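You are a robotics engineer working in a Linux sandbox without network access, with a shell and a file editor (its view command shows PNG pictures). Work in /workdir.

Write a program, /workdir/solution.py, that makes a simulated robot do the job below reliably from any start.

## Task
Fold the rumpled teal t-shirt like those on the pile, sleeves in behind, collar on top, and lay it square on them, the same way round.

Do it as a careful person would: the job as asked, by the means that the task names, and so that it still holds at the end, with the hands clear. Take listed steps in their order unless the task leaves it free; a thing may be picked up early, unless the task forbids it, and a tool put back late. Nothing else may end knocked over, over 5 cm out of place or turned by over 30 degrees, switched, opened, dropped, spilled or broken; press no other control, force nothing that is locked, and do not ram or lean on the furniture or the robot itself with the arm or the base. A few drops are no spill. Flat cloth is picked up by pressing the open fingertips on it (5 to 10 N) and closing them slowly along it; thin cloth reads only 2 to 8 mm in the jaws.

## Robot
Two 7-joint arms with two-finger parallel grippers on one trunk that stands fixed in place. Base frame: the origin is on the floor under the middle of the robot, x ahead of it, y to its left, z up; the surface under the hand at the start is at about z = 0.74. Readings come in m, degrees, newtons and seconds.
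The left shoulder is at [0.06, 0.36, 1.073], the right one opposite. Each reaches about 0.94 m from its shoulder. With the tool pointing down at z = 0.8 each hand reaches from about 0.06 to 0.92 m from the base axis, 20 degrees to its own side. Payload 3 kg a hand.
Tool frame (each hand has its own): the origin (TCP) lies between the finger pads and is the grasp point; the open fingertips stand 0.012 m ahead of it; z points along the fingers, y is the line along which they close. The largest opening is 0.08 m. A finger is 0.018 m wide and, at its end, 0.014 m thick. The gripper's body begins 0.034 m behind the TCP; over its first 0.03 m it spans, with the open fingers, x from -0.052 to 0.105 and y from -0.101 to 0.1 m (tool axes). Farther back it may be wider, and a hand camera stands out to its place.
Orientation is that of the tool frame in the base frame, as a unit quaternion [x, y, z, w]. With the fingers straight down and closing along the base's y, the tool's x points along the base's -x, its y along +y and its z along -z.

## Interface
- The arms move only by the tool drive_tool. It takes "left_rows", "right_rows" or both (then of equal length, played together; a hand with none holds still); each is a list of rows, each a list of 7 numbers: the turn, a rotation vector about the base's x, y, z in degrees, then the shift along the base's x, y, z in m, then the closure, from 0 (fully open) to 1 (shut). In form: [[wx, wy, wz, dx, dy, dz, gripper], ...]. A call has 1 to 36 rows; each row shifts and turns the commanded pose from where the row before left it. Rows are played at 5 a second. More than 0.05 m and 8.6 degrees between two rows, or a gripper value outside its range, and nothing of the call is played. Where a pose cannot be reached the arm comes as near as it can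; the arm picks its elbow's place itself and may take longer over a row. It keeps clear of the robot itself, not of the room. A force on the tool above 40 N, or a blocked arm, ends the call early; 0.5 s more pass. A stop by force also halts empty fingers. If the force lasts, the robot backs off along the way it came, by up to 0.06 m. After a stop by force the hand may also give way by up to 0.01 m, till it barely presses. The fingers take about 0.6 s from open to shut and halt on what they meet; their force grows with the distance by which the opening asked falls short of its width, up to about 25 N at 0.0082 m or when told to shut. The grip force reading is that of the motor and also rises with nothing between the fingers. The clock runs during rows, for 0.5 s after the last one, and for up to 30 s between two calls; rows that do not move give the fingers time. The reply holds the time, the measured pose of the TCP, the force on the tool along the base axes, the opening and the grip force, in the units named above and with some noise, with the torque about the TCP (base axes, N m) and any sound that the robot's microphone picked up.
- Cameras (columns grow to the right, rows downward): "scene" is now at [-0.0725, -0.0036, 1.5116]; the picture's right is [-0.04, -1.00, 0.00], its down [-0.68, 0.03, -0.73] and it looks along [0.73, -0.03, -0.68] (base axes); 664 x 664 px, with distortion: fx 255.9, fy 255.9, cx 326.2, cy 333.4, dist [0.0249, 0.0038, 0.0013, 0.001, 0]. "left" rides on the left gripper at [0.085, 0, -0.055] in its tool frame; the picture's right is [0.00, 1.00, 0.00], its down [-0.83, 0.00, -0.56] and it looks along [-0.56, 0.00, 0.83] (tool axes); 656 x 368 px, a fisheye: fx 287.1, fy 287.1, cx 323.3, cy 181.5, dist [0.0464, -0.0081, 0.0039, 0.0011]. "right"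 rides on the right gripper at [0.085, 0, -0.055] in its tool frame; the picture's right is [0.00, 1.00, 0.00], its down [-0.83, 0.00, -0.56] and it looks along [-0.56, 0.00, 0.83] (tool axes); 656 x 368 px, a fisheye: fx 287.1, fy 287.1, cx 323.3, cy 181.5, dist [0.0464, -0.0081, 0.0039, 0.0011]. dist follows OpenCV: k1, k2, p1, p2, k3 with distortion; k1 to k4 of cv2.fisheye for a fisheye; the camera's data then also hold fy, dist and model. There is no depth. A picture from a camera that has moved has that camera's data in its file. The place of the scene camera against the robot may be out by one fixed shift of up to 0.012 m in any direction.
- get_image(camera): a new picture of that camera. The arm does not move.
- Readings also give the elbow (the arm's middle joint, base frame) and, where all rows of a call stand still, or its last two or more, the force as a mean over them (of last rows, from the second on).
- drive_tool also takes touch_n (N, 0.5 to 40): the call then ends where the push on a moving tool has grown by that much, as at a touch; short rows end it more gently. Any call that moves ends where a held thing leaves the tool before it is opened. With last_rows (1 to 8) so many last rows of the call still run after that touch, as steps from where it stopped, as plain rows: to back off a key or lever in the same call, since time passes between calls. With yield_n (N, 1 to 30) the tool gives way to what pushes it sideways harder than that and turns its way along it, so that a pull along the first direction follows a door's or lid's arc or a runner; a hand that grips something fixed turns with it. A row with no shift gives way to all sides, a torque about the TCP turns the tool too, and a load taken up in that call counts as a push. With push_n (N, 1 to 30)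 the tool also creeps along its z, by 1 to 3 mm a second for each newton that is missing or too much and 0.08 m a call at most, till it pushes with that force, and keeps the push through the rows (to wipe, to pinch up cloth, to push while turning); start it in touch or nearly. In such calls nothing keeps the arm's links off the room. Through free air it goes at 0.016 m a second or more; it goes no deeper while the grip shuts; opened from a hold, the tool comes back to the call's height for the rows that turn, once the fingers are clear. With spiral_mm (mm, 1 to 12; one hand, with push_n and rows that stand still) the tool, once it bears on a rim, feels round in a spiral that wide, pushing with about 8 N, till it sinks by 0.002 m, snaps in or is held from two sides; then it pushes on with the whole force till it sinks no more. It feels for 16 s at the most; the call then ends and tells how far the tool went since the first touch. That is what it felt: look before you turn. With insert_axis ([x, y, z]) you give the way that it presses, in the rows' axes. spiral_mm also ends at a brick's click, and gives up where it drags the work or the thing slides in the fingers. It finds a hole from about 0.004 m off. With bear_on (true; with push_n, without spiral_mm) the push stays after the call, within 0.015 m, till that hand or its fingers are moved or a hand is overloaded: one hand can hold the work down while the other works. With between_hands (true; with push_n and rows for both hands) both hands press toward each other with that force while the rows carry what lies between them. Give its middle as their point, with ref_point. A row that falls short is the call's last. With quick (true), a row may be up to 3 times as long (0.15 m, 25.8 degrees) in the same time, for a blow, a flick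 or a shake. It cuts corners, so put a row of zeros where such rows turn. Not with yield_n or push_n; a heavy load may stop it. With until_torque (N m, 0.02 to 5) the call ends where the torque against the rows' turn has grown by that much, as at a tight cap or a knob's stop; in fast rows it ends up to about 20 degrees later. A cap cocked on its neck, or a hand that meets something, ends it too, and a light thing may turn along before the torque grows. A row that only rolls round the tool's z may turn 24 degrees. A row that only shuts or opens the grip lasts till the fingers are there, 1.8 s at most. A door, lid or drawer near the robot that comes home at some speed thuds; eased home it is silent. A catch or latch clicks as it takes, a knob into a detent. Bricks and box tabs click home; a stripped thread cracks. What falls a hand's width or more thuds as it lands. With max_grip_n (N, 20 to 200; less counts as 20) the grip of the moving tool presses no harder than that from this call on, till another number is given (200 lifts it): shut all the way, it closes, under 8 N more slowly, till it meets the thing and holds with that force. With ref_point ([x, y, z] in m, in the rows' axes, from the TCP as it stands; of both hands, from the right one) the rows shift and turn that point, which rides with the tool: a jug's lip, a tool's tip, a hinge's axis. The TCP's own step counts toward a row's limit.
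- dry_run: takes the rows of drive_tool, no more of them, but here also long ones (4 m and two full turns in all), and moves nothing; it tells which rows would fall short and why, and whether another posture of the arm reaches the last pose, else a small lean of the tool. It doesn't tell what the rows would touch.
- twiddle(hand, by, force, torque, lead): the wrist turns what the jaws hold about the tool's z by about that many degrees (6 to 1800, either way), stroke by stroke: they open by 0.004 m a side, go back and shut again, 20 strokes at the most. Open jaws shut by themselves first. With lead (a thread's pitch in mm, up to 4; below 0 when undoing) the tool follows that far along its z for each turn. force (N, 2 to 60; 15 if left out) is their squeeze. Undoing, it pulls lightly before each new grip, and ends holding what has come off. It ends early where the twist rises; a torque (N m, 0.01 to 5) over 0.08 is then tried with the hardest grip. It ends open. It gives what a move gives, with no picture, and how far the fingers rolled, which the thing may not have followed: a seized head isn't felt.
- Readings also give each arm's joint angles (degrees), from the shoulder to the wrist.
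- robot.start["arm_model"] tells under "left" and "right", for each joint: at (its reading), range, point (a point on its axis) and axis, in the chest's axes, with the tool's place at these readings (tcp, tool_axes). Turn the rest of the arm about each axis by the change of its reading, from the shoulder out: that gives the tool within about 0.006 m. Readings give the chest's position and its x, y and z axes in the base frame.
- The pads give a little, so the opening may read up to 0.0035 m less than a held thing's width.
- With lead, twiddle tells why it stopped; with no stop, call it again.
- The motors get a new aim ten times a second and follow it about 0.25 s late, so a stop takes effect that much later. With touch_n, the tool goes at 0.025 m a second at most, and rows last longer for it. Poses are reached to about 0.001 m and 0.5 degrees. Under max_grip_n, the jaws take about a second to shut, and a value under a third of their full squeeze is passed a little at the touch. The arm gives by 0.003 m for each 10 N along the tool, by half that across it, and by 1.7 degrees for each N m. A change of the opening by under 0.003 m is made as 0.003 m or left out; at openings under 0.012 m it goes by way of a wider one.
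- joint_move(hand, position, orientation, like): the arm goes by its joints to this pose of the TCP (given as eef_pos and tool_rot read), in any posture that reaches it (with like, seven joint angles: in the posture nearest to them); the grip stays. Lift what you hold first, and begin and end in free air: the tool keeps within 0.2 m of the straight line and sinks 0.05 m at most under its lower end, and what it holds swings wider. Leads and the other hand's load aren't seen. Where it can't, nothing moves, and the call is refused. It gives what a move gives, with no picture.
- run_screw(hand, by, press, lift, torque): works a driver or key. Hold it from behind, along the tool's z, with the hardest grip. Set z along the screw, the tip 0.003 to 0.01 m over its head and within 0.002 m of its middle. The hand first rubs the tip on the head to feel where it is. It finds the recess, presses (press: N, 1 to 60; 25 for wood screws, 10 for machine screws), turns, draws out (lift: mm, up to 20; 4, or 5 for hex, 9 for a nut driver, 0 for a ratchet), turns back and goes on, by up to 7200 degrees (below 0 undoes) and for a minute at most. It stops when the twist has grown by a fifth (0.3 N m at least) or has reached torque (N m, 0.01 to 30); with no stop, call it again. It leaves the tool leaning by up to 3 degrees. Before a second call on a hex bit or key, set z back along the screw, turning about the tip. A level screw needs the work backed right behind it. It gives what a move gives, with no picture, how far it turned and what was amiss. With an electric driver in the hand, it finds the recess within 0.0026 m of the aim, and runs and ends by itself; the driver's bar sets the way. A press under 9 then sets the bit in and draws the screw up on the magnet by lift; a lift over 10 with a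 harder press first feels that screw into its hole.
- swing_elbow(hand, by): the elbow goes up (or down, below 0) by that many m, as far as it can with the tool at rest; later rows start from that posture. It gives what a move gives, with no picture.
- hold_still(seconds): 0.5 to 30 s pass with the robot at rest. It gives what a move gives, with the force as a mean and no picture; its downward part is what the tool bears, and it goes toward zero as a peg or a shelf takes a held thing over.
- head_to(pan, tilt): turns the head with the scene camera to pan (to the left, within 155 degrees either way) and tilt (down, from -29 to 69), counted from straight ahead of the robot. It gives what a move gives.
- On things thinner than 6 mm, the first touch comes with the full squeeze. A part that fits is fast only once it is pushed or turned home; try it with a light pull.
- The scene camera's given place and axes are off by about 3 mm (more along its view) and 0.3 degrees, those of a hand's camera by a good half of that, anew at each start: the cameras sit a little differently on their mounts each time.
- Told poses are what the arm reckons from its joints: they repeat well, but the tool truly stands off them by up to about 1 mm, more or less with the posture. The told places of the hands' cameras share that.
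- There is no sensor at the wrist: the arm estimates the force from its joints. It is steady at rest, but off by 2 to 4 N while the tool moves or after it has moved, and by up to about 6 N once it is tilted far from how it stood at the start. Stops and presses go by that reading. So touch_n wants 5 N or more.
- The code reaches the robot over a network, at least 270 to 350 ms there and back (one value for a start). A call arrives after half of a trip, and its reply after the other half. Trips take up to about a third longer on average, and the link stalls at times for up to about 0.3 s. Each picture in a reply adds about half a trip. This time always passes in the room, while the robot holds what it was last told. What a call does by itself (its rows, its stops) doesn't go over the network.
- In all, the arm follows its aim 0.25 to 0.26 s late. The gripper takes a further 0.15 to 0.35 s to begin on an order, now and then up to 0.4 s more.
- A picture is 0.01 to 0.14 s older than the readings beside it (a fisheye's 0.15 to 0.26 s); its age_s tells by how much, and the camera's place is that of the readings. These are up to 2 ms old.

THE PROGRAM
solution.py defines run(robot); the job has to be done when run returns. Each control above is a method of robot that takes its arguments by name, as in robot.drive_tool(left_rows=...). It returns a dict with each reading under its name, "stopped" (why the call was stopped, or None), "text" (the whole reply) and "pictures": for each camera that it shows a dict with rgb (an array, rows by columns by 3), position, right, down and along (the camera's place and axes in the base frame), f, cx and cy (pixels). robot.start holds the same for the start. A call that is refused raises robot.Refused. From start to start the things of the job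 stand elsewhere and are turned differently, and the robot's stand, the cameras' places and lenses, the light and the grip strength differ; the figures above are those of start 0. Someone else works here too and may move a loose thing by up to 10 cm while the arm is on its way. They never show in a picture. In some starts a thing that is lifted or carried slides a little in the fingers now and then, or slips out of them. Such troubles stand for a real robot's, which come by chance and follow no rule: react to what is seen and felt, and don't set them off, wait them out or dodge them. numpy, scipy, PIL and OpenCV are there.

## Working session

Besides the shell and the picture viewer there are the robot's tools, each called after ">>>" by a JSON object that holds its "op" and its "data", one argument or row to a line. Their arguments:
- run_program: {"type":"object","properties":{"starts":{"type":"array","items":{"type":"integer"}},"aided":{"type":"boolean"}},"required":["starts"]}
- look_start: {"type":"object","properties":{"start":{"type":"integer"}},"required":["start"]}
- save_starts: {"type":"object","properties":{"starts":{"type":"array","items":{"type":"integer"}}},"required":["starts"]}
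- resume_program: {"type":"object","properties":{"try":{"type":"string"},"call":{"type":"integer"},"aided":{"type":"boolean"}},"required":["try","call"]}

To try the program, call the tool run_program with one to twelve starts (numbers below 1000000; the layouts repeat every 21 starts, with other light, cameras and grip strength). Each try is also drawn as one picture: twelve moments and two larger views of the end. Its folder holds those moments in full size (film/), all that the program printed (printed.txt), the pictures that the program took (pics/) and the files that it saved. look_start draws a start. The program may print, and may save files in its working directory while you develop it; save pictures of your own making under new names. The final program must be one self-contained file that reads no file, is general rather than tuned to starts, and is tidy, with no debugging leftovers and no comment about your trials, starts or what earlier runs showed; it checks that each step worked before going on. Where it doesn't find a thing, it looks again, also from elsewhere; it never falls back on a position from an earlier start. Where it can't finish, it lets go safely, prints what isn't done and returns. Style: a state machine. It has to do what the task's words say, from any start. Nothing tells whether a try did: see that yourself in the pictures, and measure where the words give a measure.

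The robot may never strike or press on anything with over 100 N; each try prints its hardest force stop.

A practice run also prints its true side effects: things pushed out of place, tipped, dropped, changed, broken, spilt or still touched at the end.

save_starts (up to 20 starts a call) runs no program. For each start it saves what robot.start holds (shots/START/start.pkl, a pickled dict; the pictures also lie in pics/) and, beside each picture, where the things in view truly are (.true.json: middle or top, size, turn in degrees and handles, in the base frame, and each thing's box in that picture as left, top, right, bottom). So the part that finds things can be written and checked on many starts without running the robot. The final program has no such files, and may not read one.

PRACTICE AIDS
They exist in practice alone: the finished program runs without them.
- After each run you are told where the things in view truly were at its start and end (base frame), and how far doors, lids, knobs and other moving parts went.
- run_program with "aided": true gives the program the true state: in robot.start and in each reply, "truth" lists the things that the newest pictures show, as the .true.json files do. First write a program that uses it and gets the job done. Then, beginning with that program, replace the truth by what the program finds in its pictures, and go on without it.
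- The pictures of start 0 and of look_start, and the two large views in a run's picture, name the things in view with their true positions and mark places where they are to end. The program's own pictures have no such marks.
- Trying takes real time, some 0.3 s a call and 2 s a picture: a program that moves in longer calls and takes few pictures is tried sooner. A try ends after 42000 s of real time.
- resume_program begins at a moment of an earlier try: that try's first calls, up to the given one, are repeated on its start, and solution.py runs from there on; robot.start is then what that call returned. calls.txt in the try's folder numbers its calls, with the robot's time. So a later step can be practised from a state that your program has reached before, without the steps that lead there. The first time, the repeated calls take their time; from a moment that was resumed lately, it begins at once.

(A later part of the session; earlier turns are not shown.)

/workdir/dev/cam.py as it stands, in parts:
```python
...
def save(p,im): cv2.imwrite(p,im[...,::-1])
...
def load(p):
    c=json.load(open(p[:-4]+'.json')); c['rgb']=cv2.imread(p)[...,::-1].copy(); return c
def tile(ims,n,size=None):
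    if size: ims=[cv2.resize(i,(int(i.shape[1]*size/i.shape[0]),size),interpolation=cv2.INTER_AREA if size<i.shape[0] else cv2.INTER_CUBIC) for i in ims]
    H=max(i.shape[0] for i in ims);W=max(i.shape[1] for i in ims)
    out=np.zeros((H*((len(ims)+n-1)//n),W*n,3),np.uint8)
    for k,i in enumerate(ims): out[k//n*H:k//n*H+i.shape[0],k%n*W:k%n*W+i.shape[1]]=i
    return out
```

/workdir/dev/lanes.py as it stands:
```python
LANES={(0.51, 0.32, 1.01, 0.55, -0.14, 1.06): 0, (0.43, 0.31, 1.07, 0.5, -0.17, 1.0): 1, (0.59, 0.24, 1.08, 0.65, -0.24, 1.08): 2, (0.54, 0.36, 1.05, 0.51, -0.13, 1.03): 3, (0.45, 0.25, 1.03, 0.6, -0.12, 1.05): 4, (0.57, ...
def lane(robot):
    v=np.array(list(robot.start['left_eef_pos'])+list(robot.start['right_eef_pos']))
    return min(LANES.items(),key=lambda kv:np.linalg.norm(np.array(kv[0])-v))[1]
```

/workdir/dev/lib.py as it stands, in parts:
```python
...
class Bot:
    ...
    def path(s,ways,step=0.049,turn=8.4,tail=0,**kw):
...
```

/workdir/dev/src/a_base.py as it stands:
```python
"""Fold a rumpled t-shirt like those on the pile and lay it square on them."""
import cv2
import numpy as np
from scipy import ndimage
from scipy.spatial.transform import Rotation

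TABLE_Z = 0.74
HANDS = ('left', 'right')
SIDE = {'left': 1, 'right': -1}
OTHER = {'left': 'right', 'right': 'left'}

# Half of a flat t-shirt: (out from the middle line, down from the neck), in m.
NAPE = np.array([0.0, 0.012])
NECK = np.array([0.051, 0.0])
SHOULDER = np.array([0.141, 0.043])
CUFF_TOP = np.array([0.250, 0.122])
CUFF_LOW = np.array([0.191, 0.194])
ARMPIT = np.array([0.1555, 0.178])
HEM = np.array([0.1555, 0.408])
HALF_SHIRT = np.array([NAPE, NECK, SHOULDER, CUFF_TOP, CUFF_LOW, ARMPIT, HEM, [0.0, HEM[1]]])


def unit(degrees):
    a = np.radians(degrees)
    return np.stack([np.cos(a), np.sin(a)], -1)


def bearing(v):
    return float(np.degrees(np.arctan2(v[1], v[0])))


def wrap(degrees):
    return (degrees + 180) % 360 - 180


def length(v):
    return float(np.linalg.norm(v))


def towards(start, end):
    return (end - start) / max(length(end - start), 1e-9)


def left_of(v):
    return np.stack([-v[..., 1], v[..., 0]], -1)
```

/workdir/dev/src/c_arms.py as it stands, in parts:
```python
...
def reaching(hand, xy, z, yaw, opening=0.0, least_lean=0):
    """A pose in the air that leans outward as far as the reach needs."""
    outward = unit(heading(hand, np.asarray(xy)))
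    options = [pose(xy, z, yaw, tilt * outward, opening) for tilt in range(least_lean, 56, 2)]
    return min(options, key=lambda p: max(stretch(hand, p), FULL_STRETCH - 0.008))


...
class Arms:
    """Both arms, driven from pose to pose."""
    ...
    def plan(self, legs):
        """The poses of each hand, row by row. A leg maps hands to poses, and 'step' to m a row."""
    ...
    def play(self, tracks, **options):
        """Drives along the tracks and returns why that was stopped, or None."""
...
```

View /workdir/runs/009_start8/film.png

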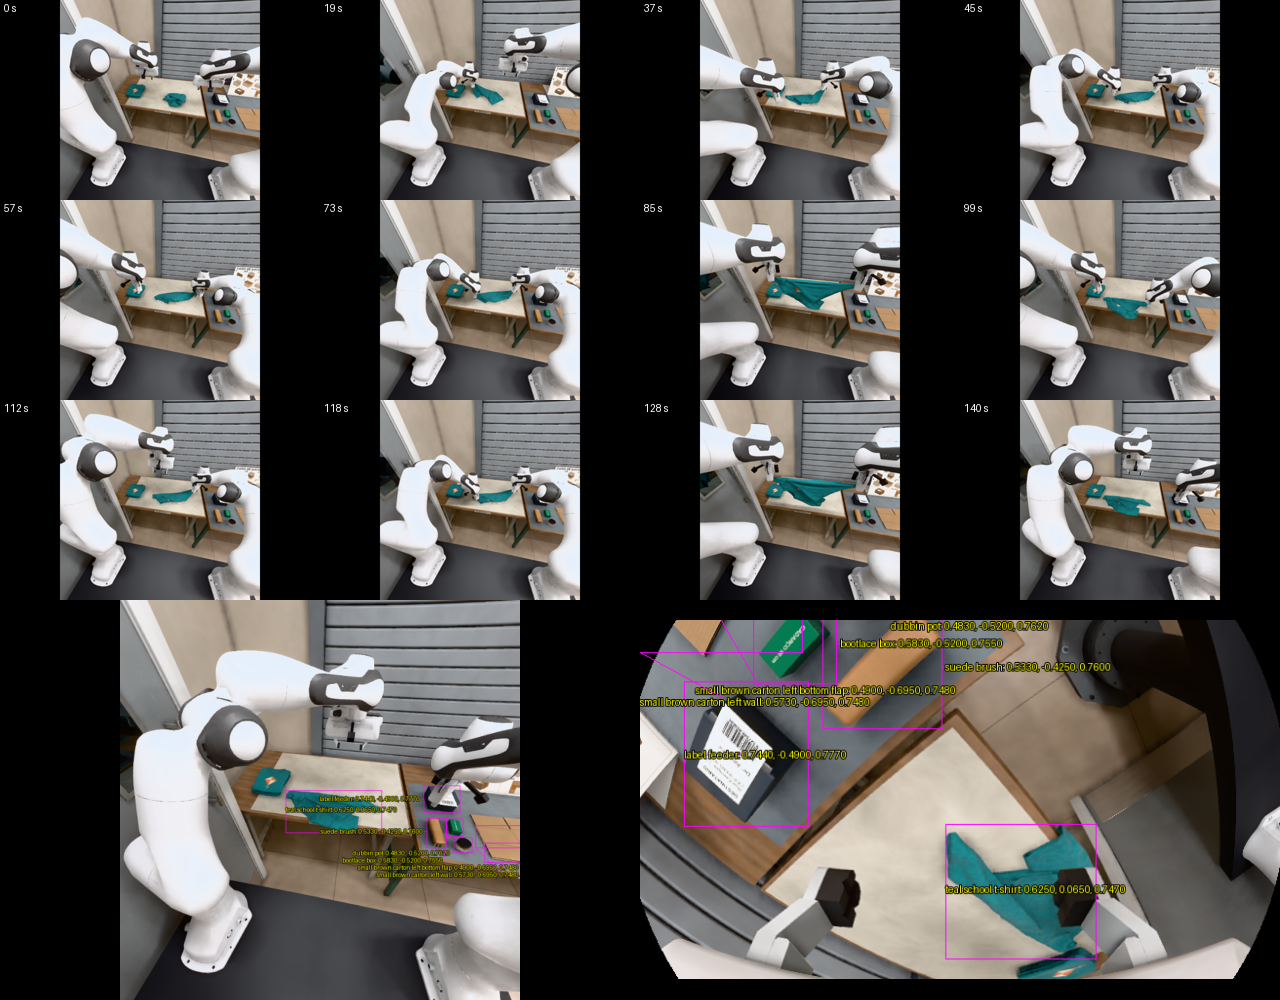

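```bash
cd /workdir; grep -il 'elbow\|joint' runs/*/log.txt runs/*/printed.txt | head; head -c 900 runs/006_start0/log.txt; echo; python3 -c "
import pickle,numpy as np
d=pickle.load(open('shots/0/start.pkl','rb')); m=d['arm_model']
for h in m:
    print(h, list(m[h]) if isinstance(m[h],dict) else type(m[h]))
    print(m[h])
"; tail -3 runs/009_start8/calls.txt; ls dev
```

```text
runs/003_start0/printed.txt
kind0 1 dt 1.80 0.0
kind1 6 dt 2.10 0.0
kind2 6 dt 2.10 0.0
kind3 2 dt 2.00 0.0
dz0.0003 4 dt 2.40 0.0
dz0.0006 4 dt 2.40 0.0
dz0.001 4 dt 1.80 0.0
dz0.002 4 dt 1.60 0.0
rz0.1 4 dt 1.70 0.0
rz0.3 4 dt 1.70 0.0
rz0.6 4 dt 1.70 0.0
still 1 dt 1.10 0.0556
move5 5 dt 2.00 0.0556
fast 6 dt 2.10 0.0556
quick 4 dt 1.90 0.0556
pair head 0 -90:arm0.039 -75:ok -60:ok -45:ok -30:ok 30:ok 45:ok 60:ok 75:ok 90:ok
pair head 18 -90:ok -75:ok -60:ok -45:ok -30:ok 30:ok 45:ok 60:ok 75:ok 90:ok
pair out 0 -90:arm0.039 -75:ok -60:ok -45:ok -30:ok 30:ok 45:ok 60:ok 75:ok 90:ok
pair out 18 -90:ok -75:ok -60:ok -45:ok -30:ok 30:ok 45:ok 60:ok 75:ok 90:ok
close 0.57 90 0 0.11:ok 0.13:ok 0.15:ok 0.17:ok 0.2:ok
close 0.57 90 18 0.11:ok 0.13:ok 0.15:ok 0.17:ok 0.2:ok
close 0.57 60 18 0.11:ok 0.13:ok 0.15:ok 0.17:ok 0.2:ok
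close 0.57 45 18 0.11:ok 0.13:ok 0.15:ok 0.17:ok 0.2:ok
close 0.57 20 18 0.11:ok 0.13:ok 0.1
left ['at', 'range', 'point', 'axis', 'slides', 'tcp', 'tool_axes']
{'at': [0.45, -11.3, 4.3, 140.93, 1.05, 50.38, 3.92], 'range': [[-164.0, 164.0], [-99.0, 99.0], [-164.0, 164.0], [6.0, 174.0], [-164.0, 164.0], [-33.0, 179.0], [-209.0, 119.0]], 'point': [[0.06, 0.36, 0.0], [0.06, 0.36, 0.0], [-0.0019, 0.3605, 0.3099], [0.0787, 0.3537, 0.326], [0.426, 0.328, 0.1444], [0.426, 0.328, 0.1444], [0.5138, 0.322, 0.0374]], 'axis': [[0.0, 0.0, -1.0], [0.0078, 1.0, 0.0], [0.1959, -0.0015, -0.9806], [0.0813, 0.9966, 0.0147], [-0.768, 0.0532, 0.6382], [0.0697, 0.9976, 0.0006], [0.0006, -0.0007, 1.0]], 'slides': [False, False, False, False, False, False, False], 'tcp': [0.5137, 0.322, -0.0626], 'tool_axes': [[-1.0, 0.0013, 0.0006], [0.0013, 1.0, 0.0007], [-0.0006, 0.0007, -1.0]]}
right ['at', 'range', 'point', 'axis', 'slides', 'tcp', 'tool_axes']
{'at': [16.47, -1.87, 7.71, 122.22, 0.29, 59.71, 24.0], 'range': [[-164.0, 164.0], [-99.0, 99.0], [-164.0, 164.0], [6.0, 174.0], [-164.0, 164.0], [-33.0, 179.0], [-209.0, 119.0]], 'point': [[0.06, -0.36, 0.0], [0.06, -0.36, 0.0], [0.0501, -0.3629, 0.3158], [0.1253, -0.3291, 0.3185], [0.4658, -0.1769, 0.1956], [0.4658, -0.1769, 0.1956], [0.5461, -0.1411, 0.0885]], 'axis': [[0.0, 0.0, 1.0], [-0.2835, 0.959, 0.0], [-0.0313, -0.0093, 0.9995], [-0.4096, 0.9123, -0.0044], [0.788, 0.3514, -0.5055], [-0.4072, 0.9133, 0.0], [-0.0012, -0.0005, -1.0]], 'slides': [False, False, False, False, False, False, False], 'tcp': [0.546, -0.1411, -0.0115], 'tool_axes': [[-1.0, -0.0005, 0.0012], [-0.0005, 1.0, -0.0005], [-0.0012, -0.0005, -1.0]]}
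47 135.9 s drive_tool
48 139.3 s drive_tool
49 139.7 s get_image
big.py
build.sh
cam.py
common.py
e1.py
e2.py
e3.py
e4.py
e5.py
fake.py
fake2.py
lanes.py
lib.py
o.png
seq.py
src
t1.py
t2.py
v0.py
v1.py
vary.py
vis.py
```

```bash
cd /workdir/dev; cat > e6.py <<'E'

import json
def run(robot):
    k = lane(robot); rng = np.random.default_rng(k); A = Arms(robot); out = []
    def rec(tag):
        R = A.reading
        out.append({'tag': tag, 't': R['time'], 'stopped': R['stopped'], **{h: {'q': list(map(float, R[h + '_joint angles'])), 'e': list(map(float, R[h + '_elbow'])), 'p': list(map(float, R[h + '_eef_pos'])), 'r': list(map(float, R[h + '_tool_rot'])), 'aim': A.aim[h].tolist()} for h in HANDS}})
    rec('start'); n = (2, 4, 8)[k % 3]
    for i in range(9):
        leg = {}
        for h in HANDS:
            xy = np.array([rng.uniform(0.4, 0.85), SIDE[h] * rng.uniform(0.14, 0.3)])
            leg[h] = reaching(h, xy, rng.uniform(0.88, 1.15), -SIDE[h] * rng.choice([-60, 0, 0, 50, 50, 90]), 0.08)
        tr = A.plan([leg]); N = len(tr['left']) - 1
        for a in range(0, N, n):
            st = A.play({h: tr[h][a:a + n + 1] for h in HANDS}); rec('move')
            if st: break
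        if i % 3 == 0:
            A.play(A.plan([{h: A.aim[h] for h in HANDS} | {'rows': 5}])); rec('still')
        if i % 3 == 1 and k >= 6:
            try:
                A.reading = robot.swing_elbow(hand='left', by=0.2); rec('swing ' + A.reading['text'].split('time:')[0][:200])
            except robot.Refused as e: rec('refused ' + str(e)[:200])
    json.dump(out, open('kin.json', 'w'))
E
cat src/a_base.py src/b_vision.py src/c_arms.py lanes.py e6.py > ../solution.py
```

```text
(no output)
```

>>> {"op": "run_program", "data": {
  "starts": [1,3,4,6,0,11]
}}

```text
start 1: the program ran to its end; ended at 53 s after 29 calls; force stops 0; side effects: none; picture: runs/010_start1/film.png
truly, at the start (base frame, m): teal school t-shirt middle [0.69, 0.098, 0.766], its own corners (two of the hem, then the upper outer ends) [[0.703, 0.085, 0.741], [0.696, 0.151, 0.741], [0.691, 0.193, 0.745], [0.72, 0.004, 0.741]], the middle of its top edge [0.737, 0.203, 0.741], 24% lying open; suede brush middle [0.533, -0.325, 0.76], turned 0.0 degrees; dubbin pot middle [0.483, -0.42, 0.762], turned -80.0 degrees; bootlace box middle [0.583, -0.42, 0.755], turned -5.0 degrees; label feeder middle [0.744, -0.39, 0.777], turned -90.0 degrees
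truly, at the end (base frame, m): teal school t-shirt middle [0.69, 0.098, 0.766], its own corners (two of the hem, then the upper outer ends) [[0.703, 0.085, 0.741], [0.696, 0.151, 0.741], [0.691, 0.193, 0.745], [0.72, 0.004, 0.741]], the middle of its top edge [0.737, 0.203, 0.741], 24% lying open; suede brush middle [0.533, -0.325, 0.76], turned 0.0 degrees; dubbin pot middle [0.483, -0.42, 0.762], turned -80.0 degrees; bootlace box middle [0.583, -0.42, 0.755], turned -5.0 degrees; folded school t-shirt middle [0.751, 0.537, 0.771], turned -89.0 degrees; label feeder middle [0.744, -0.39, 0.777], turned -90.0 degrees
truly, parts that move: small brown carton left top flap turns from 90 (shut) to 0 (open) degrees: 0 at the start, 0 to 0 on the way, 0 at the end; small brown carton left wall turns from 90 (shut) to 0 (open) degrees: 2 at the start, 2 to 2 on the way, 2 at the end; small brown carton left bottom flap turns from 90 (shut) to 0 (open) degrees: 0 at the start, 0 to 0 on the way, 0 at the end; small brown carton front top flap turns from 90 (shut) to 0 (open) degrees: 0 at the start, 0 to 0 on the way, 0 at the end; small brown carton front bottom flap turns from 90 (shut) to 0 (open) degrees: 0 at the start, 0 to 0 on the way, 0 at the end

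start 3: the program ran to its end; ended at 86 s after 56 calls; force stops 0; side effects: none; picture: runs/010_start3/film.png
truly, at the start (base frame, m): teal school t-shirt middle [0.695, 0.164, 0.766], its own corners (two of the hem, then the upper outer ends) [[0.714, 0.165, 0.741], [0.66, 0.204, 0.741], [0.625, 0.228, 0.745], [0.785, 0.124, 0.741]], the middle of its top edge [0.648, 0.269, 0.741], 24% lying open; suede brush middle [0.533, -0.325, 0.76], turned 0.0 degrees; dubbin pot middle [0.483, -0.42, 0.762], turned -80.0 degrees; folded school t-shirt middle [0.751, 0.537, 0.771], turned -89.0 degrees; bootlace box middle [0.583, -0.42, 0.755], turned -5.0 degrees; folded school t-shirt middle [0.749, 0.54, 0.75], turned -91.0 degrees; label feeder middle [0.744, -0.39, 0.777], turned -90.0 degrees
truly, at the end (base frame, m): teal school t-shirt middle [0.695, 0.164, 0.766], its own corners (two of the hem, then the upper outer ends) [[0.714, 0.165, 0.741], [0.66, 0.204, 0.741], [0.625, 0.228, 0.745], [0.785, 0.124, 0.741]], the middle of its top edge [0.648, 0.269, 0.741], 24% lying open; suede brush middle [0.533, -0.325, 0.76], turned 0.0 degrees; dubbin pot middle [0.483, -0.42, 0.762], turned -80.0 degrees; bootlace box middle [0.583, -0.42, 0.755], turned -5.0 degrees; label feeder middle [0.744, -0.39, 0.777], turned -90.0 degrees; folded school t-shirt middle [0.751, 0.537, 0.771], turned -89.0 degrees
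truly, parts that move: small brown carton left top flap turns from 90 (shut) to 0 (open) degrees: 0 at the start, 0 to 0 on the way, 0 at the end; small brown carton left wall turns from 90 (shut) to 0 (open) degrees: 2 at the start, 2 to 2 on the way, 2 at the end; small brown carton front top flap turns from 90 (shut) to 0 (open) degrees: 0 at the start, 0 to 0 on the way, 0 at the end; small brown carton left bottom flap turns from 90 (shut) to 0 (open) degrees: 0 at the start, 0 to 0 on the way, 0 at the end; small brown carton front bottom flap turns from 90 (shut) to 0 (open) degrees: 0 at the start, 0 to 0 on the way, 0 at the end

start 4: the program ran to its end; ended at 59 s after 33 calls; force stops 0; side effects: none; picture: runs/010_start4/film.png
truly, at the start (base frame, m): teal school t-shirt middle [0.669, 0.072, 0.766], its own corners (two of the hem, then the upper outer ends) [[0.683, 0.059, 0.741], [0.675, 0.125, 0.741], [0.669, 0.167, 0.745], [0.701, -0.021, 0.741]], the middle of its top edge [0.714, 0.178, 0.741], 24% lying open; suede brush middle [0.533, -0.325, 0.76], turned 0.0 degrees; label feeder middle [0.744, -0.39, 0.777], turned -90.0 degrees; bootlace box middle [0.583, -0.42, 0.755], turned -5.0 degrees; dubbin pot middle [0.483, -0.42, 0.762], turned -80.0 degrees
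truly, at the end (base frame, m): teal school t-shirt middle [0.669, 0.072, 0.766], its own corners (two of the hem, then the upper outer ends) [[0.683, 0.059, 0.741], [0.675, 0.125, 0.741], [0.669, 0.167, 0.745], [0.701, -0.021, 0.741]], the middle of its top edge [0.714, 0.178, 0.741], 24% lying open; suede brush middle [0.533, -0.325, 0.76], turned 0.0 degrees; label feeder middle [0.744, -0.39, 0.777], turned -90.0 degrees; bootlace box middle [0.583, -0.42, 0.755], turned -5.0 degrees; dubbin pot middle [0.483, -0.42, 0.762], turned -80.0 degrees
truly, parts that move: small brown carton left top flap turns from 90 (shut) to 0 (open) degrees: 0 at the start, 0 to 0 on the way, 0 at the end; small brown carton left wall turns from 90 (shut) to 0 (open) degrees: 2 at the start, 2 to 2 on the way, 2 at the end; small brown carton left bottom flap turns from 90 (shut) to 0 (open) degrees: 0 at the start, 0 to 0 on the way, 0 at the end; small brown carton front top flap turns from 90 (shut) to 0 (open) degrees: 0 at the start, 0 to 0 on the way, 0 at the end; small brown carton front bottom flap turns from 90 (shut) to 0 (open) degrees: 0 at the start, 0 to 0 on the way, 0 at the end

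start 6: the program ran to its end; ended at 70 s after 52 calls; force stops 0; side effects: none; picture: runs/010_start6/film.png
truly, at the start (base frame, m): teal school t-shirt middle [0.727, 0.164, 0.766], its own corners (two of the hem, then the upper outer ends) [[0.744, 0.157, 0.741], [0.714, 0.216, 0.741], [0.695, 0.254, 0.745], [0.788, 0.087, 0.741]], the middle of its top edge [0.734, 0.279, 0.741], 24% lying open; suede brush middle [0.583, -0.325, 0.76], turned 0.0 degrees; label feeder middle [0.794, -0.39, 0.777], turned -90.0 degrees; bootlace box middle [0.633, -0.42, 0.755], turned -5.0 degrees; folded school t-shirt middle [0.801, 0.537, 0.771], turned -89.0 degrees; dubbin pot middle [0.533, -0.42, 0.762], turned -80.0 degrees
truly, at the end (base frame, m): teal school t-shirt middle [0.727, 0.164, 0.766], its own corners (two of the hem, then the upper outer ends) [[0.744, 0.157, 0.741], [0.714, 0.216, 0.741], [0.695, 0.254, 0.745], [0.788, 0.087, 0.741]], the middle of its top edge [0.734, 0.279, 0.741], 24% lying open; suede brush middle [0.583, -0.325, 0.76], turned 0.0 degrees; dubbin pot middle [0.533, -0.42, 0.762], turned -80.0 degrees; bootlace box middle [0.633, -0.42, 0.755], turned -5.0 degrees; folded school t-shirt middle [0.801, 0.537, 0.771], turned -89.0 degrees; label feeder middle [0.794, -0.39, 0.777], turned -90.0 degrees; folded school t-shirt middle [0.799, 0.54, 0.75], turned -91.0 degrees
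truly, parts that move: small brown carton left wall turns from 90 (shut) to 0 (open) degrees: 2 at the start, 2 to 2 on the way, 2 at the end; small brown carton left bottom flap turns from 90 (shut) to 0 (open) degrees: 0 at the start, 0 to 0 on the way, 0 at the end; small brown carton left top flap turns from 90 (shut) to 0 (open) degrees: 0 at the start, 0 to 0 on the way, 0 at the end; small brown carton front bottom flap turns from 90 (shut) to 0 (open) degrees: 0 at the start, 0 to 0 on the way, 0 at the end

start 0: the program ran to its end; ended at 71 s after 48 calls; force stops 0; side effects: none; picture: runs/010_start0/film.png
truly, at the start (base frame, m): teal school t-shirt middle [0.711, 0.084, 0.766], its own corners (two of the hem, then the upper outer ends) [[0.727, 0.074, 0.741], [0.704, 0.137, 0.741], [0.689, 0.176, 0.745], [0.763, 0.0, 0.741]], the middle of its top edge [0.731, 0.197, 0.741], 24% lying open; suede brush middle [0.583, -0.375, 0.76], turned 0.0 degrees; folded school t-shirt middle [0.801, 0.487, 0.771], turned -89.0 degrees; folded school t-shirt middle [0.799, 0.49, 0.75], turned -91.0 degrees; dubbin pot middle [0.533, -0.47, 0.762], turned -80.0 degrees
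truly, at the end (base frame, m): teal school t-shirt middle [0.711, 0.084, 0.766], its own corners (two of the hem, then the upper outer ends) [[0.727, 0.074, 0.741], [0.704, 0.137, 0.741], [0.689, 0.176, 0.745], [0.763, 0.0, 0.741]], the middle of its top edge [0.731, 0.197, 0.741], 24% lying open; suede brush middle [0.583, -0.375, 0.76], turned 0.0 degrees; dubbin pot middle [0.533, -0.47, 0.762], turned -80.0 degrees; bootlace box middle [0.633, -0.47, 0.755], turned -5.0 degrees; folded school t-shirt middle [0.801, 0.487, 0.771], turned -89.0 degrees; folded school t-shirt middle [0.799, 0.49, 0.75], turned -91.0 degrees; label feeder middle [0.794, -0.44, 0.777], turned -90.0 degrees
truly, parts that move: small brown carton left wall turns from 90 (shut) to 0 (open) degrees: 2 at the start, 2 to 2 on the way, 2 at the end; small brown carton left top flap turns from 90 (shut) to 0 (open) degrees: 0 at the start, 0 to 0 on the way, 0 at the end; small brown carton left bottom flap turns from 90 (shut) to 0 (open) degrees: 0 at the start, 0 to 0 on the way, 0 at the end; small brown carton front bottom flap turns from 90 (shut) to 0 (open) degrees: 0 at the start, 0 to 0 on the way, 0 at the end

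start 11: the program ran to its end; ended at 39 s after 19 calls; force stops 0; side effects: none; picture: runs/010_start11/film.png
truly, at the start (base frame, m): teal school t-shirt middle [0.703, 0.033, 0.766], its own corners (two of the hem, then the upper outer ends) [[0.718, 0.022, 0.741], [0.703, 0.087, 0.741], [0.693, 0.128, 0.745], [0.744, -0.057, 0.741]], the middle of its top edge [0.737, 0.143, 0.741], 24% lying open; suede brush middle [0.583, -0.425, 0.76], turned 0.0 degrees; label feeder middle [0.794, -0.49, 0.777], turned -90.0 degrees; bootlace box middle [0.633, -0.52, 0.755], turned -5.0 degrees; dubbin pot middle [0.533, -0.52, 0.762], turned -80.0 degrees
truly, at the end (base frame, m): teal school t-shirt middle [0.703, 0.033, 0.766], its own corners (two of the hem, then the upper outer ends) [[0.718, 0.022, 0.741], [0.703, 0.087, 0.741], [0.693, 0.128, 0.745], [0.744, -0.057, 0.741]], the middle of its top edge [0.737, 0.143, 0.741], 24% lying open; suede brush middle [0.583, -0.425, 0.76], turned 0.0 degrees; dubbin pot middle [0.533, -0.52, 0.762], turned -80.0 degrees; folded school t-shirt middle [0.801, 0.437, 0.771], turned -89.0 degrees; folded school t-shirt middle [0.799, 0.44, 0.75], turned -91.0 degrees; bootlace box middle [0.633, -0.52, 0.755], turned -5.0 degrees
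truly, parts that move: small brown carton left bottom flap turns from 90 (shut) to 0 (open) degrees: 0 at the start, 0 to 0 on the way, 0 at the end; arcade door turns from 0 (shut) to 100 (open) degrees: 0 at the start, 0 to 0 on the way, 0 at the end
```

```bash
cd /workdir/dev; python3 - <<'E'
import json,numpy as np
np.set_printoptions(precision=2,suppress=True,linewidth=200)
for k in (6,11):
    D=json.load(open(f'/workdir/runs/010_start{k}/kin.json'))
    for d in D:
        l=d['left']; print(k,d['tag'][:150].replace('\n',' '),'%.1f'%d['t'],np.array(l['aim'][:4]),np.round(l['q']).astype(int),np.array(l['e']),(d['stopped'] or '')[:60])
E
```

```text
6 start 0.0 [0.5  0.35 1.05 0.  ] [  1 -17   0 140   0  57   1] [0.05 0.36 1.4 ] 
6 move 1.9 [  0.55   0.3    1.03 -16.67] [  5  -6   2 132   0  54 -10] [0.11 0.35 1.4 ] 
6 move 3.2 [  0.6    0.25   1.   -33.33] [  8   4   4 124   0  52 -21] [0.16 0.34 1.38] 
6 move 4.5 [  0.64   0.19   0.98 -50.  ] [ 10  16   7 112  -3  53 -32] [0.22 0.32 1.36] 
6 still 7.1 [  0.64   0.19   0.98 -50.  ] [ 10  15   7 112  -2  52 -32] [0.22 0.32 1.36] 
6 move 8.5 [  0.62   0.21   0.96 -50.  ] [  9  13   7 119  -2  48 -33] [0.21 0.33 1.36] 
6 move 9.7 [  0.6    0.22   0.95 -50.  ] [  8  10   6 125  -2  44 -34] [0.19 0.33 1.37] 
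6 move 10.9 [  0.57   0.24   0.93 -50.  ] [  8   8   6 131  -2  41 -35] [0.18 0.34 1.37] 
6 move 12.3 [  0.55   0.25   0.91 -50.  ] [  7   6   6 137  -1  37 -36] [0.17 0.34 1.38] 
6 swing  13.4 [  0.55   0.25   0.91 -50.  ] [  7   6   6 137  -1  37 -36] [0.17 0.34 1.38] 
6 move 14.6 [  0.6    0.25   0.91 -37.5 ] [  7  15   4 126  -1  40 -26] [0.22 0.34 1.36] 
6 move 16.0 [  0.66   0.26   0.9  -25.  ] [  8  23   2 114  -1  44 -14] [0.26 0.33 1.33] 
6 move 17.3 [  0.72   0.26   0.9  -12.5 ] [  9  32  -1 100   0  49  -4] [0.29 0.32 1.3 ] 
6 move 18.6 [0.77 0.27 0.89 0.  ] [10 42 -3 84  2 55  7] [0.33 0.32 1.26] 
6 move 19.8 [  0.71   0.25   0.92 -16.36] [ 10  30   0 100   0  50  -6] [0.29 0.32 1.31] 
6 move 21.1 [  0.66   0.23   0.94 -32.73] [  9  20   4 113  -2  47 -19] [0.24 0.33 1.34] 
6 move 22.3 [  0.6    0.21   0.96 -49.09] [  8  10   7 124  -2  46 -33] [0.19 0.33 1.37] 
6 move 23.5 [  0.54   0.2    0.98 -65.45] [  9   0  10 133   0  47 -47] [0.14 0.33 1.39] 
6 move 24.7 [  0.48   0.18   1.   -81.82] [ 12 -10  11 140   2  49 -61] [0.08 0.34 1.4 ] 
6 move 25.9 [  0.46   0.17   1.01 -90.  ] [ 14 -15  12 144   4  51 -67] [0.05 0.34 1.4 ] 
6 still 27.7 [  0.46   0.17   1.01 -90.  ] [ 14 -15  12 144   4  51 -67] [0.05 0.34 1.4 ] 
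6 move 28.9 [  0.46   0.18   1.02 -73.64] [ 12 -16  13 144   4  52 -52] [0.05 0.34 1.4 ] 
6 move 30.1 [  0.46   0.18   1.02 -57.27] [  9 -16  14 143   5  52 -37] [0.05 0.34 1.4 ] 
6 move 31.4 [  0.46   0.19   1.03 -40.91] [  7 -17  15 143   6  53 -22] [0.04 0.34 1.4 ] 
6 move 32.6 [  0.46   0.2    1.03 -24.55] [  5 -18  17 143   6  54  -7] [0.04 0.34 1.4 ] 
6 move 33.8 [ 0.46  0.21  1.04 -8.18] [  2 -18  18 143   7  55   7] [0.03 0.34 1.4 ] 
6 move 34.8 [0.46 0.21 1.04 0.  ] [  1 -19  19 143   7  55  15] [0.03 0.33 1.4 ] 
6 swing  35.9 [0.46 0.21 1.04 0.  ] [  1 -19  19 143   7  55  15] [0.03 0.33 1.4 ] 
6 move 37.1 [ 0.5   0.23  1.02 -9.09] [  0 -13  17 140   4  53   4] [0.07 0.34 1.4 ] 
6 move 38.5 [  0.53   0.24   1.01 -18.18] [ -1  -6  15 136   2  51  -5] [0.1  0.34 1.4 ] 
6 move 39.7 [  0.56   0.26   0.99 -27.27] [ -2   0  13 131   0  49 -16] [0.14 0.34 1.39] 
6 move 40.9 [  0.59   0.27   0.98 -36.36] [ -3   6  12 126  -1  48 -26] [0.17 0.35 1.38] 
6 move 42.1 [  0.63   0.29   0.96 -45.45] [ -4  12  12 121  -3  48 -36] [0.2  0.35 1.37] 
6 move 43.1 [  0.64   0.3    0.95 -50.  ] [ -5  15  12 118  -4  48 -41] [0.22 0.36 1.36] 
6 move 44.3 [  0.57   0.29   1.   -50.  ] [ -5  -1  13 130   0  50 -42] [0.14 0.35 1.39] 
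6 move 45.5 [  0.5    0.28   1.05 -50.  ] [ -3 -17  13 139   4  57 -43] [0.05 0.34 1.4 ] 
6 move 46.7 [  0.43   0.28   1.1  -50.  ] [ -1 -32  12 145   7  67 -43] [-0.04  0.34  1.38] 
6 still 48.5 [  0.43   0.28   1.1  -50.  ] [ -1 -32  12 145   7  67 -43] [-0.04  0.34  1.38] 
6 move 49.8 [  0.45   0.26   1.1  -34.29] [ -4 -27  16 141   8  66 -27] [-0.01  0.33  1.39] 
6 move 51.7 [  0.48   0.24   1.09 -18.57] [ -6 -22  20 137   8  64  -9] [0.02 0.33 1.4 ] 
6 move 53.8 [ 0.5   0.22  1.09 -2.86] [ -8 -17  24 133   8  63   9] [0.04 0.32 1.4 ] 
6 move 55.2 [ 0.52  0.2   1.08 12.86] [-10 -12  28 128   6  62  28] [0.08 0.32 1.4 ] 
6 move 56.5 [ 0.55  0.18  1.08 28.57] [-11  -6  31 123   3  62  46] [0.11 0.33 1.39] 
6 move 57.9 [ 0.57  0.16  1.07 44.29] [-11   0  32 118   0  62  66] [0.14 0.33 1.39] 
6 move 59.3 [ 0.6   0.14  1.07 60.  ] [ -9   6  32 112  -4  63  85] [0.17 0.33 1.38] 
6 swing  60.4 [ 0.6   0.14  1.07 60.  ] [ -9   6  32 112  -4  62  85] [0.17 0.33 1.38] 
6 move 62.3 [ 0.62  0.14  1.05 44.29] [ -9  12  32 108  -7  62  71] [0.2  0.34 1.37] 
6 move 63.6 [ 0.65  0.14  1.03 28.57] [-12  18  36 104 -12  62  56] [0.23 0.35 1.35] 
6 move 65.0 [ 0.67  0.15  1.02 12.86] [-12  24  36  99 -16  62  42] [0.26 0.35 1.33] 
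6 move 66.3 [ 0.7   0.15  1.   -2.86] [-12  30  36  93 -19  64  27] [0.28 0.36 1.31] 
6 move 67.7 [  0.73   0.15   0.99 -18.57] [-11  36  37  87 -23  65  12] [0.31 0.36 1.29] 
6 move 68.9 [  0.75   0.15   0.97 -34.29] [-11  44  39  79 -28  68  -4] [0.33 0.36 1.26] 
6 move 70.1 [  0.78   0.15   0.95 -50.  ] [ -9  50  39  70 -31  70 -20] [0.35 0.35 1.23] 
11 start 0.0 [ 0.47  0.24  1.02 -0.11] [  8 -17   8 145   3  52  14] [0.04 0.35 1.4 ] 
11 move 2.4 [  0.46   0.22   1.04 -50.  ] [ 16 -20   3 144   1  56 -32] [0.03 0.37 1.4 ] 
11 still 4.2 [  0.46   0.22   1.04 -50.  ] [ 16 -20   3 144   1  56 -32] [0.03 0.37 1.4 ] 
11 move 6.6 [  0.46   0.29   1.05 -90.  ] [ 19 -24  -9 147  -4  57 -77] [0.01 0.39 1.39] 
11 swing  7.7 [  0.46   0.29   1.05 -90.  ] [ 19 -24  -9 147  -4  57 -77] [0.01 0.39 1.39] 
11 move 10.1 [  0.46   0.27   1.06 -24.55] [  9 -23   3 145   1  58 -13] [0.01 0.36 1.4 ] 
11 move 11.5 [0.46 0.27 1.06 0.  ] [  6 -23   7 144   3  59  11] [0.01 0.35 1.4 ] 
11 move 14.0 [  0.48   0.24   1.02 -65.45] [ 16 -15   0 143   0  52 -49] [0.06 0.36 1.4 ] 
11 move 16.2 [  0.49   0.23   1.01 -90.  ] [ 19 -12  -2 142  -1  50 -72] [0.08 0.36 1.4 ] 
11 still 18.8 [  0.49   0.23   1.01 -90.  ] [ 19 -12  -2 142  -1  50 -72] [0.08 0.36 1.4 ] 
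11 move 21.7 [  0.79   0.16   1.01 -50.  ] [ 17  43  -4  64   3  73 -36] [0.33 0.28 1.25] 
11 swing  22.8 [  0.79   0.16   1.01 -50.  ] [ 17  43  -4  64   3  73 -36] [0.33 0.28 1.25] 
11 move 26.0 [  0.55   0.22   0.95 -50.  ] [ 18   3  -3 133   0  43 -34] [0.16 0.33 1.38] 
11 move 27.4 [  0.47   0.25   0.93 -50.  ] [ 18  -9  -3 151  -1  37 -34] [0.09 0.35 1.4 ] 
11 move 29.4 [  0.56   0.22   1.12 -50.  ] [ 18  -8  -2 119   0  68 -33] [0.1  0.35 1.4 ] 
11 still 31.2 [  0.56   0.22   1.12 -50.  ] [ 18  -8  -2 119   0  68 -33] [0.1  0.35 1.4 ] 
11 move 33.8 [  0.72   0.21   1.09 -72.86] [ 18  18  -6  94   2  61 -62] [0.23 0.31 1.35] 
11 move 35.8 [  0.85   0.21   1.07 -90.  ] [ 12  42  -3  60   2  64 -80] [0.33 0.31 1.25] 
11 swing  36.9 [  0.85   0.21   1.07 -90.  ] [ 12  42  -3  61   2  63 -80] [0.33 0.31 1.25] 
11 move 39.3 [  0.54   0.19   0.9  -50.  ] [ 24   8  -5 136   1  36 -31] [0.18 0.32 1.37] 
```

```bash
cd /workdir/dev; python3 - <<'E'
import json,numpy as np
np.set_printoptions(precision=2,suppress=True,linewidth=200)
def swivel(h,l):
    s=np.array([0.06,0.36*(1 if h=='left' else -1),1.073]); 
    from scipy.spatial.transform import Rotation as R
    w=np.array(l['p'])-0.207*R.from_quat(l['r']).apply([0,0,1]); a=(w-s)/np.linalg.norm(w-s); e=np.array(l['e'])-s; e-=e@a*a; u=np.array([0,0,1.])-a[2]*a; u/=np.linalg.norm(u)
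    return np.degrees(np.arctan2(e@np.cross(u,a),e@u))*(1 if h=='left' else -1)
for k in (0,1,3,4,6,11):
    D=json.load(open(f'/workdir/runs/010_start{k}/kin.json'))
    for h in('left','right'):
        print(k,h,' '.join('%d'%swivel(h,d[h]) for d in D), 'max q3',max(abs(d[h]['q'][2]) for d in D))
E
python3 - <<'E'
import cv2,glob,sys
sys.path.insert(0,'/workdir/dev')
from cam import *
fs=sorted(glob.glob('/workdir/runs/009_start8/film/*'));print(fs)
save('/workdir/dev/o.png',tile([cv2.imread(f)[...,::-1] for f in fs[1:7]],3,560))
E
```

```text
0 left 0 0 1 2 2 2 2 3 3 3 4 4 5 4 4 3 2 1 0 -1 -1 -1 0 0 0 0 0 0 0 0 0 0 0 0 0 0 0 1 3 5 5 4 4 3 3 3 2 2 1 max q3 11.9
0 right 0 0 0 0 -2 -1 0 0 0 0 0 0 0 0 0 0 0 0 0 0 0 0 0 -1 -3 -2 -1 0 0 0 0 0 0 0 0 0 0 0 0 -1 -1 0 0 0 0 1 1 1 0 max q3 10.9
1 left -1 0 0 0 0 2 2 1 0 0 0 0 0 0 0 0 0 0 0 0 2 6 2 1 1 2 3 0 -1 -4 max q3 8.6
1 right 0 0 0 0 0 0 0 0 0 0 0 0 0 0 -3 -4 -5 -6 -6 0 6 10 0 -9 -9 -18 -22 -16 -5 3 max q3 37.5
3 left 0 0 0 0 0 -1 -1 -1 -1 -2 -1 -1 -1 0 0 1 2 1 0 -1 -3 -3 -2 -1 0 0 0 0 0 0 0 0 0 0 0 0 0 0 0 1 1 2 3 3 3 2 1 1 0 0 0 0 0 1 1 1 2 max q3 9.2
3 right 0 0 0 0 0 0 0 0 0 0 0 0 0 0 0 0 2 2 3 2 2 2 2 1 1 0 0 0 -1 -2 -4 -2 -1 0 0 0 0 0 0 0 0 0 -2 -2 -1 -1 -1 0 0 0 0 0 0 0 0 0 0 max q3 10.1
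4 left -3 0 1 4 4 1 0 0 -1 -1 0 5 5 5 5 5 3 0 1 1 0 -2 1 1 0 -1 -1 -1 0 1 1 0 0 0 max q3 11.6
4 right 0 0 0 0 0 0 0 0 0 0 -1 -2 -2 0 0 0 6 11 6 2 -2 -4 -4 -4 -3 -3 -3 -3 -1 0 2 0 0 0 max q3 13.3
6 left 0 0 0 2 2 1 1 1 0 0 1 0 0 -2 0 1 1 0 -2 -3 -3 -3 -4 -4 -5 -6 -6 -6 -3 -1 0 1 2 3 0 -3 -7 -7 -8 -8 -7 -6 -3 0 3 3 7 11 15 19 22 27 31 max q3 39.1
6 right 1 1 1 1 1 0 -1 -2 -3 -3 -2 -1 0 0 1 2 2 2 2 2 2 1 0 0 0 0 0 0 0 0 0 0 0 0 -1 -3 -5 -5 -2 0 1 2 3 3 3 3 2 1 0 0 0 0 0 max q3 10.8
11 left -2 0 0 3 3 -1 -3 0 0 0 -2 -2 0 0 0 0 -2 -2 -2 0 max q3 8.8
11 right 1 0 0 1 1 3 5 2 1 1 -1 -1 0 0 0 0 0 0 0 4 max q3 9.8
['/workdir/runs/009_start8/film/00_0s.png', '/workdir/runs/009_start8/film/01_19s.png', '/workdir/runs/009_start8/film/02_37s.png', '/workdir/runs/009_start8/film/03_45s.png', '/workdir/runs/009_start8/film/04_57s.png', '/workdir/runs/009_start8/film/05_73s.png', '/workdir/runs/009_start8/film/06_85s.png', '/workdir/runs/009_start8/film/07_99s.png', '/workdir/runs/009_start8/film/08_112s.png', '/workdir/runs/009_start8/film/09_118s.png', '/workdir/runs/009_start8/film/10_128s.png', '/workdir/runs/009_start8/film/11_140s.png']
```

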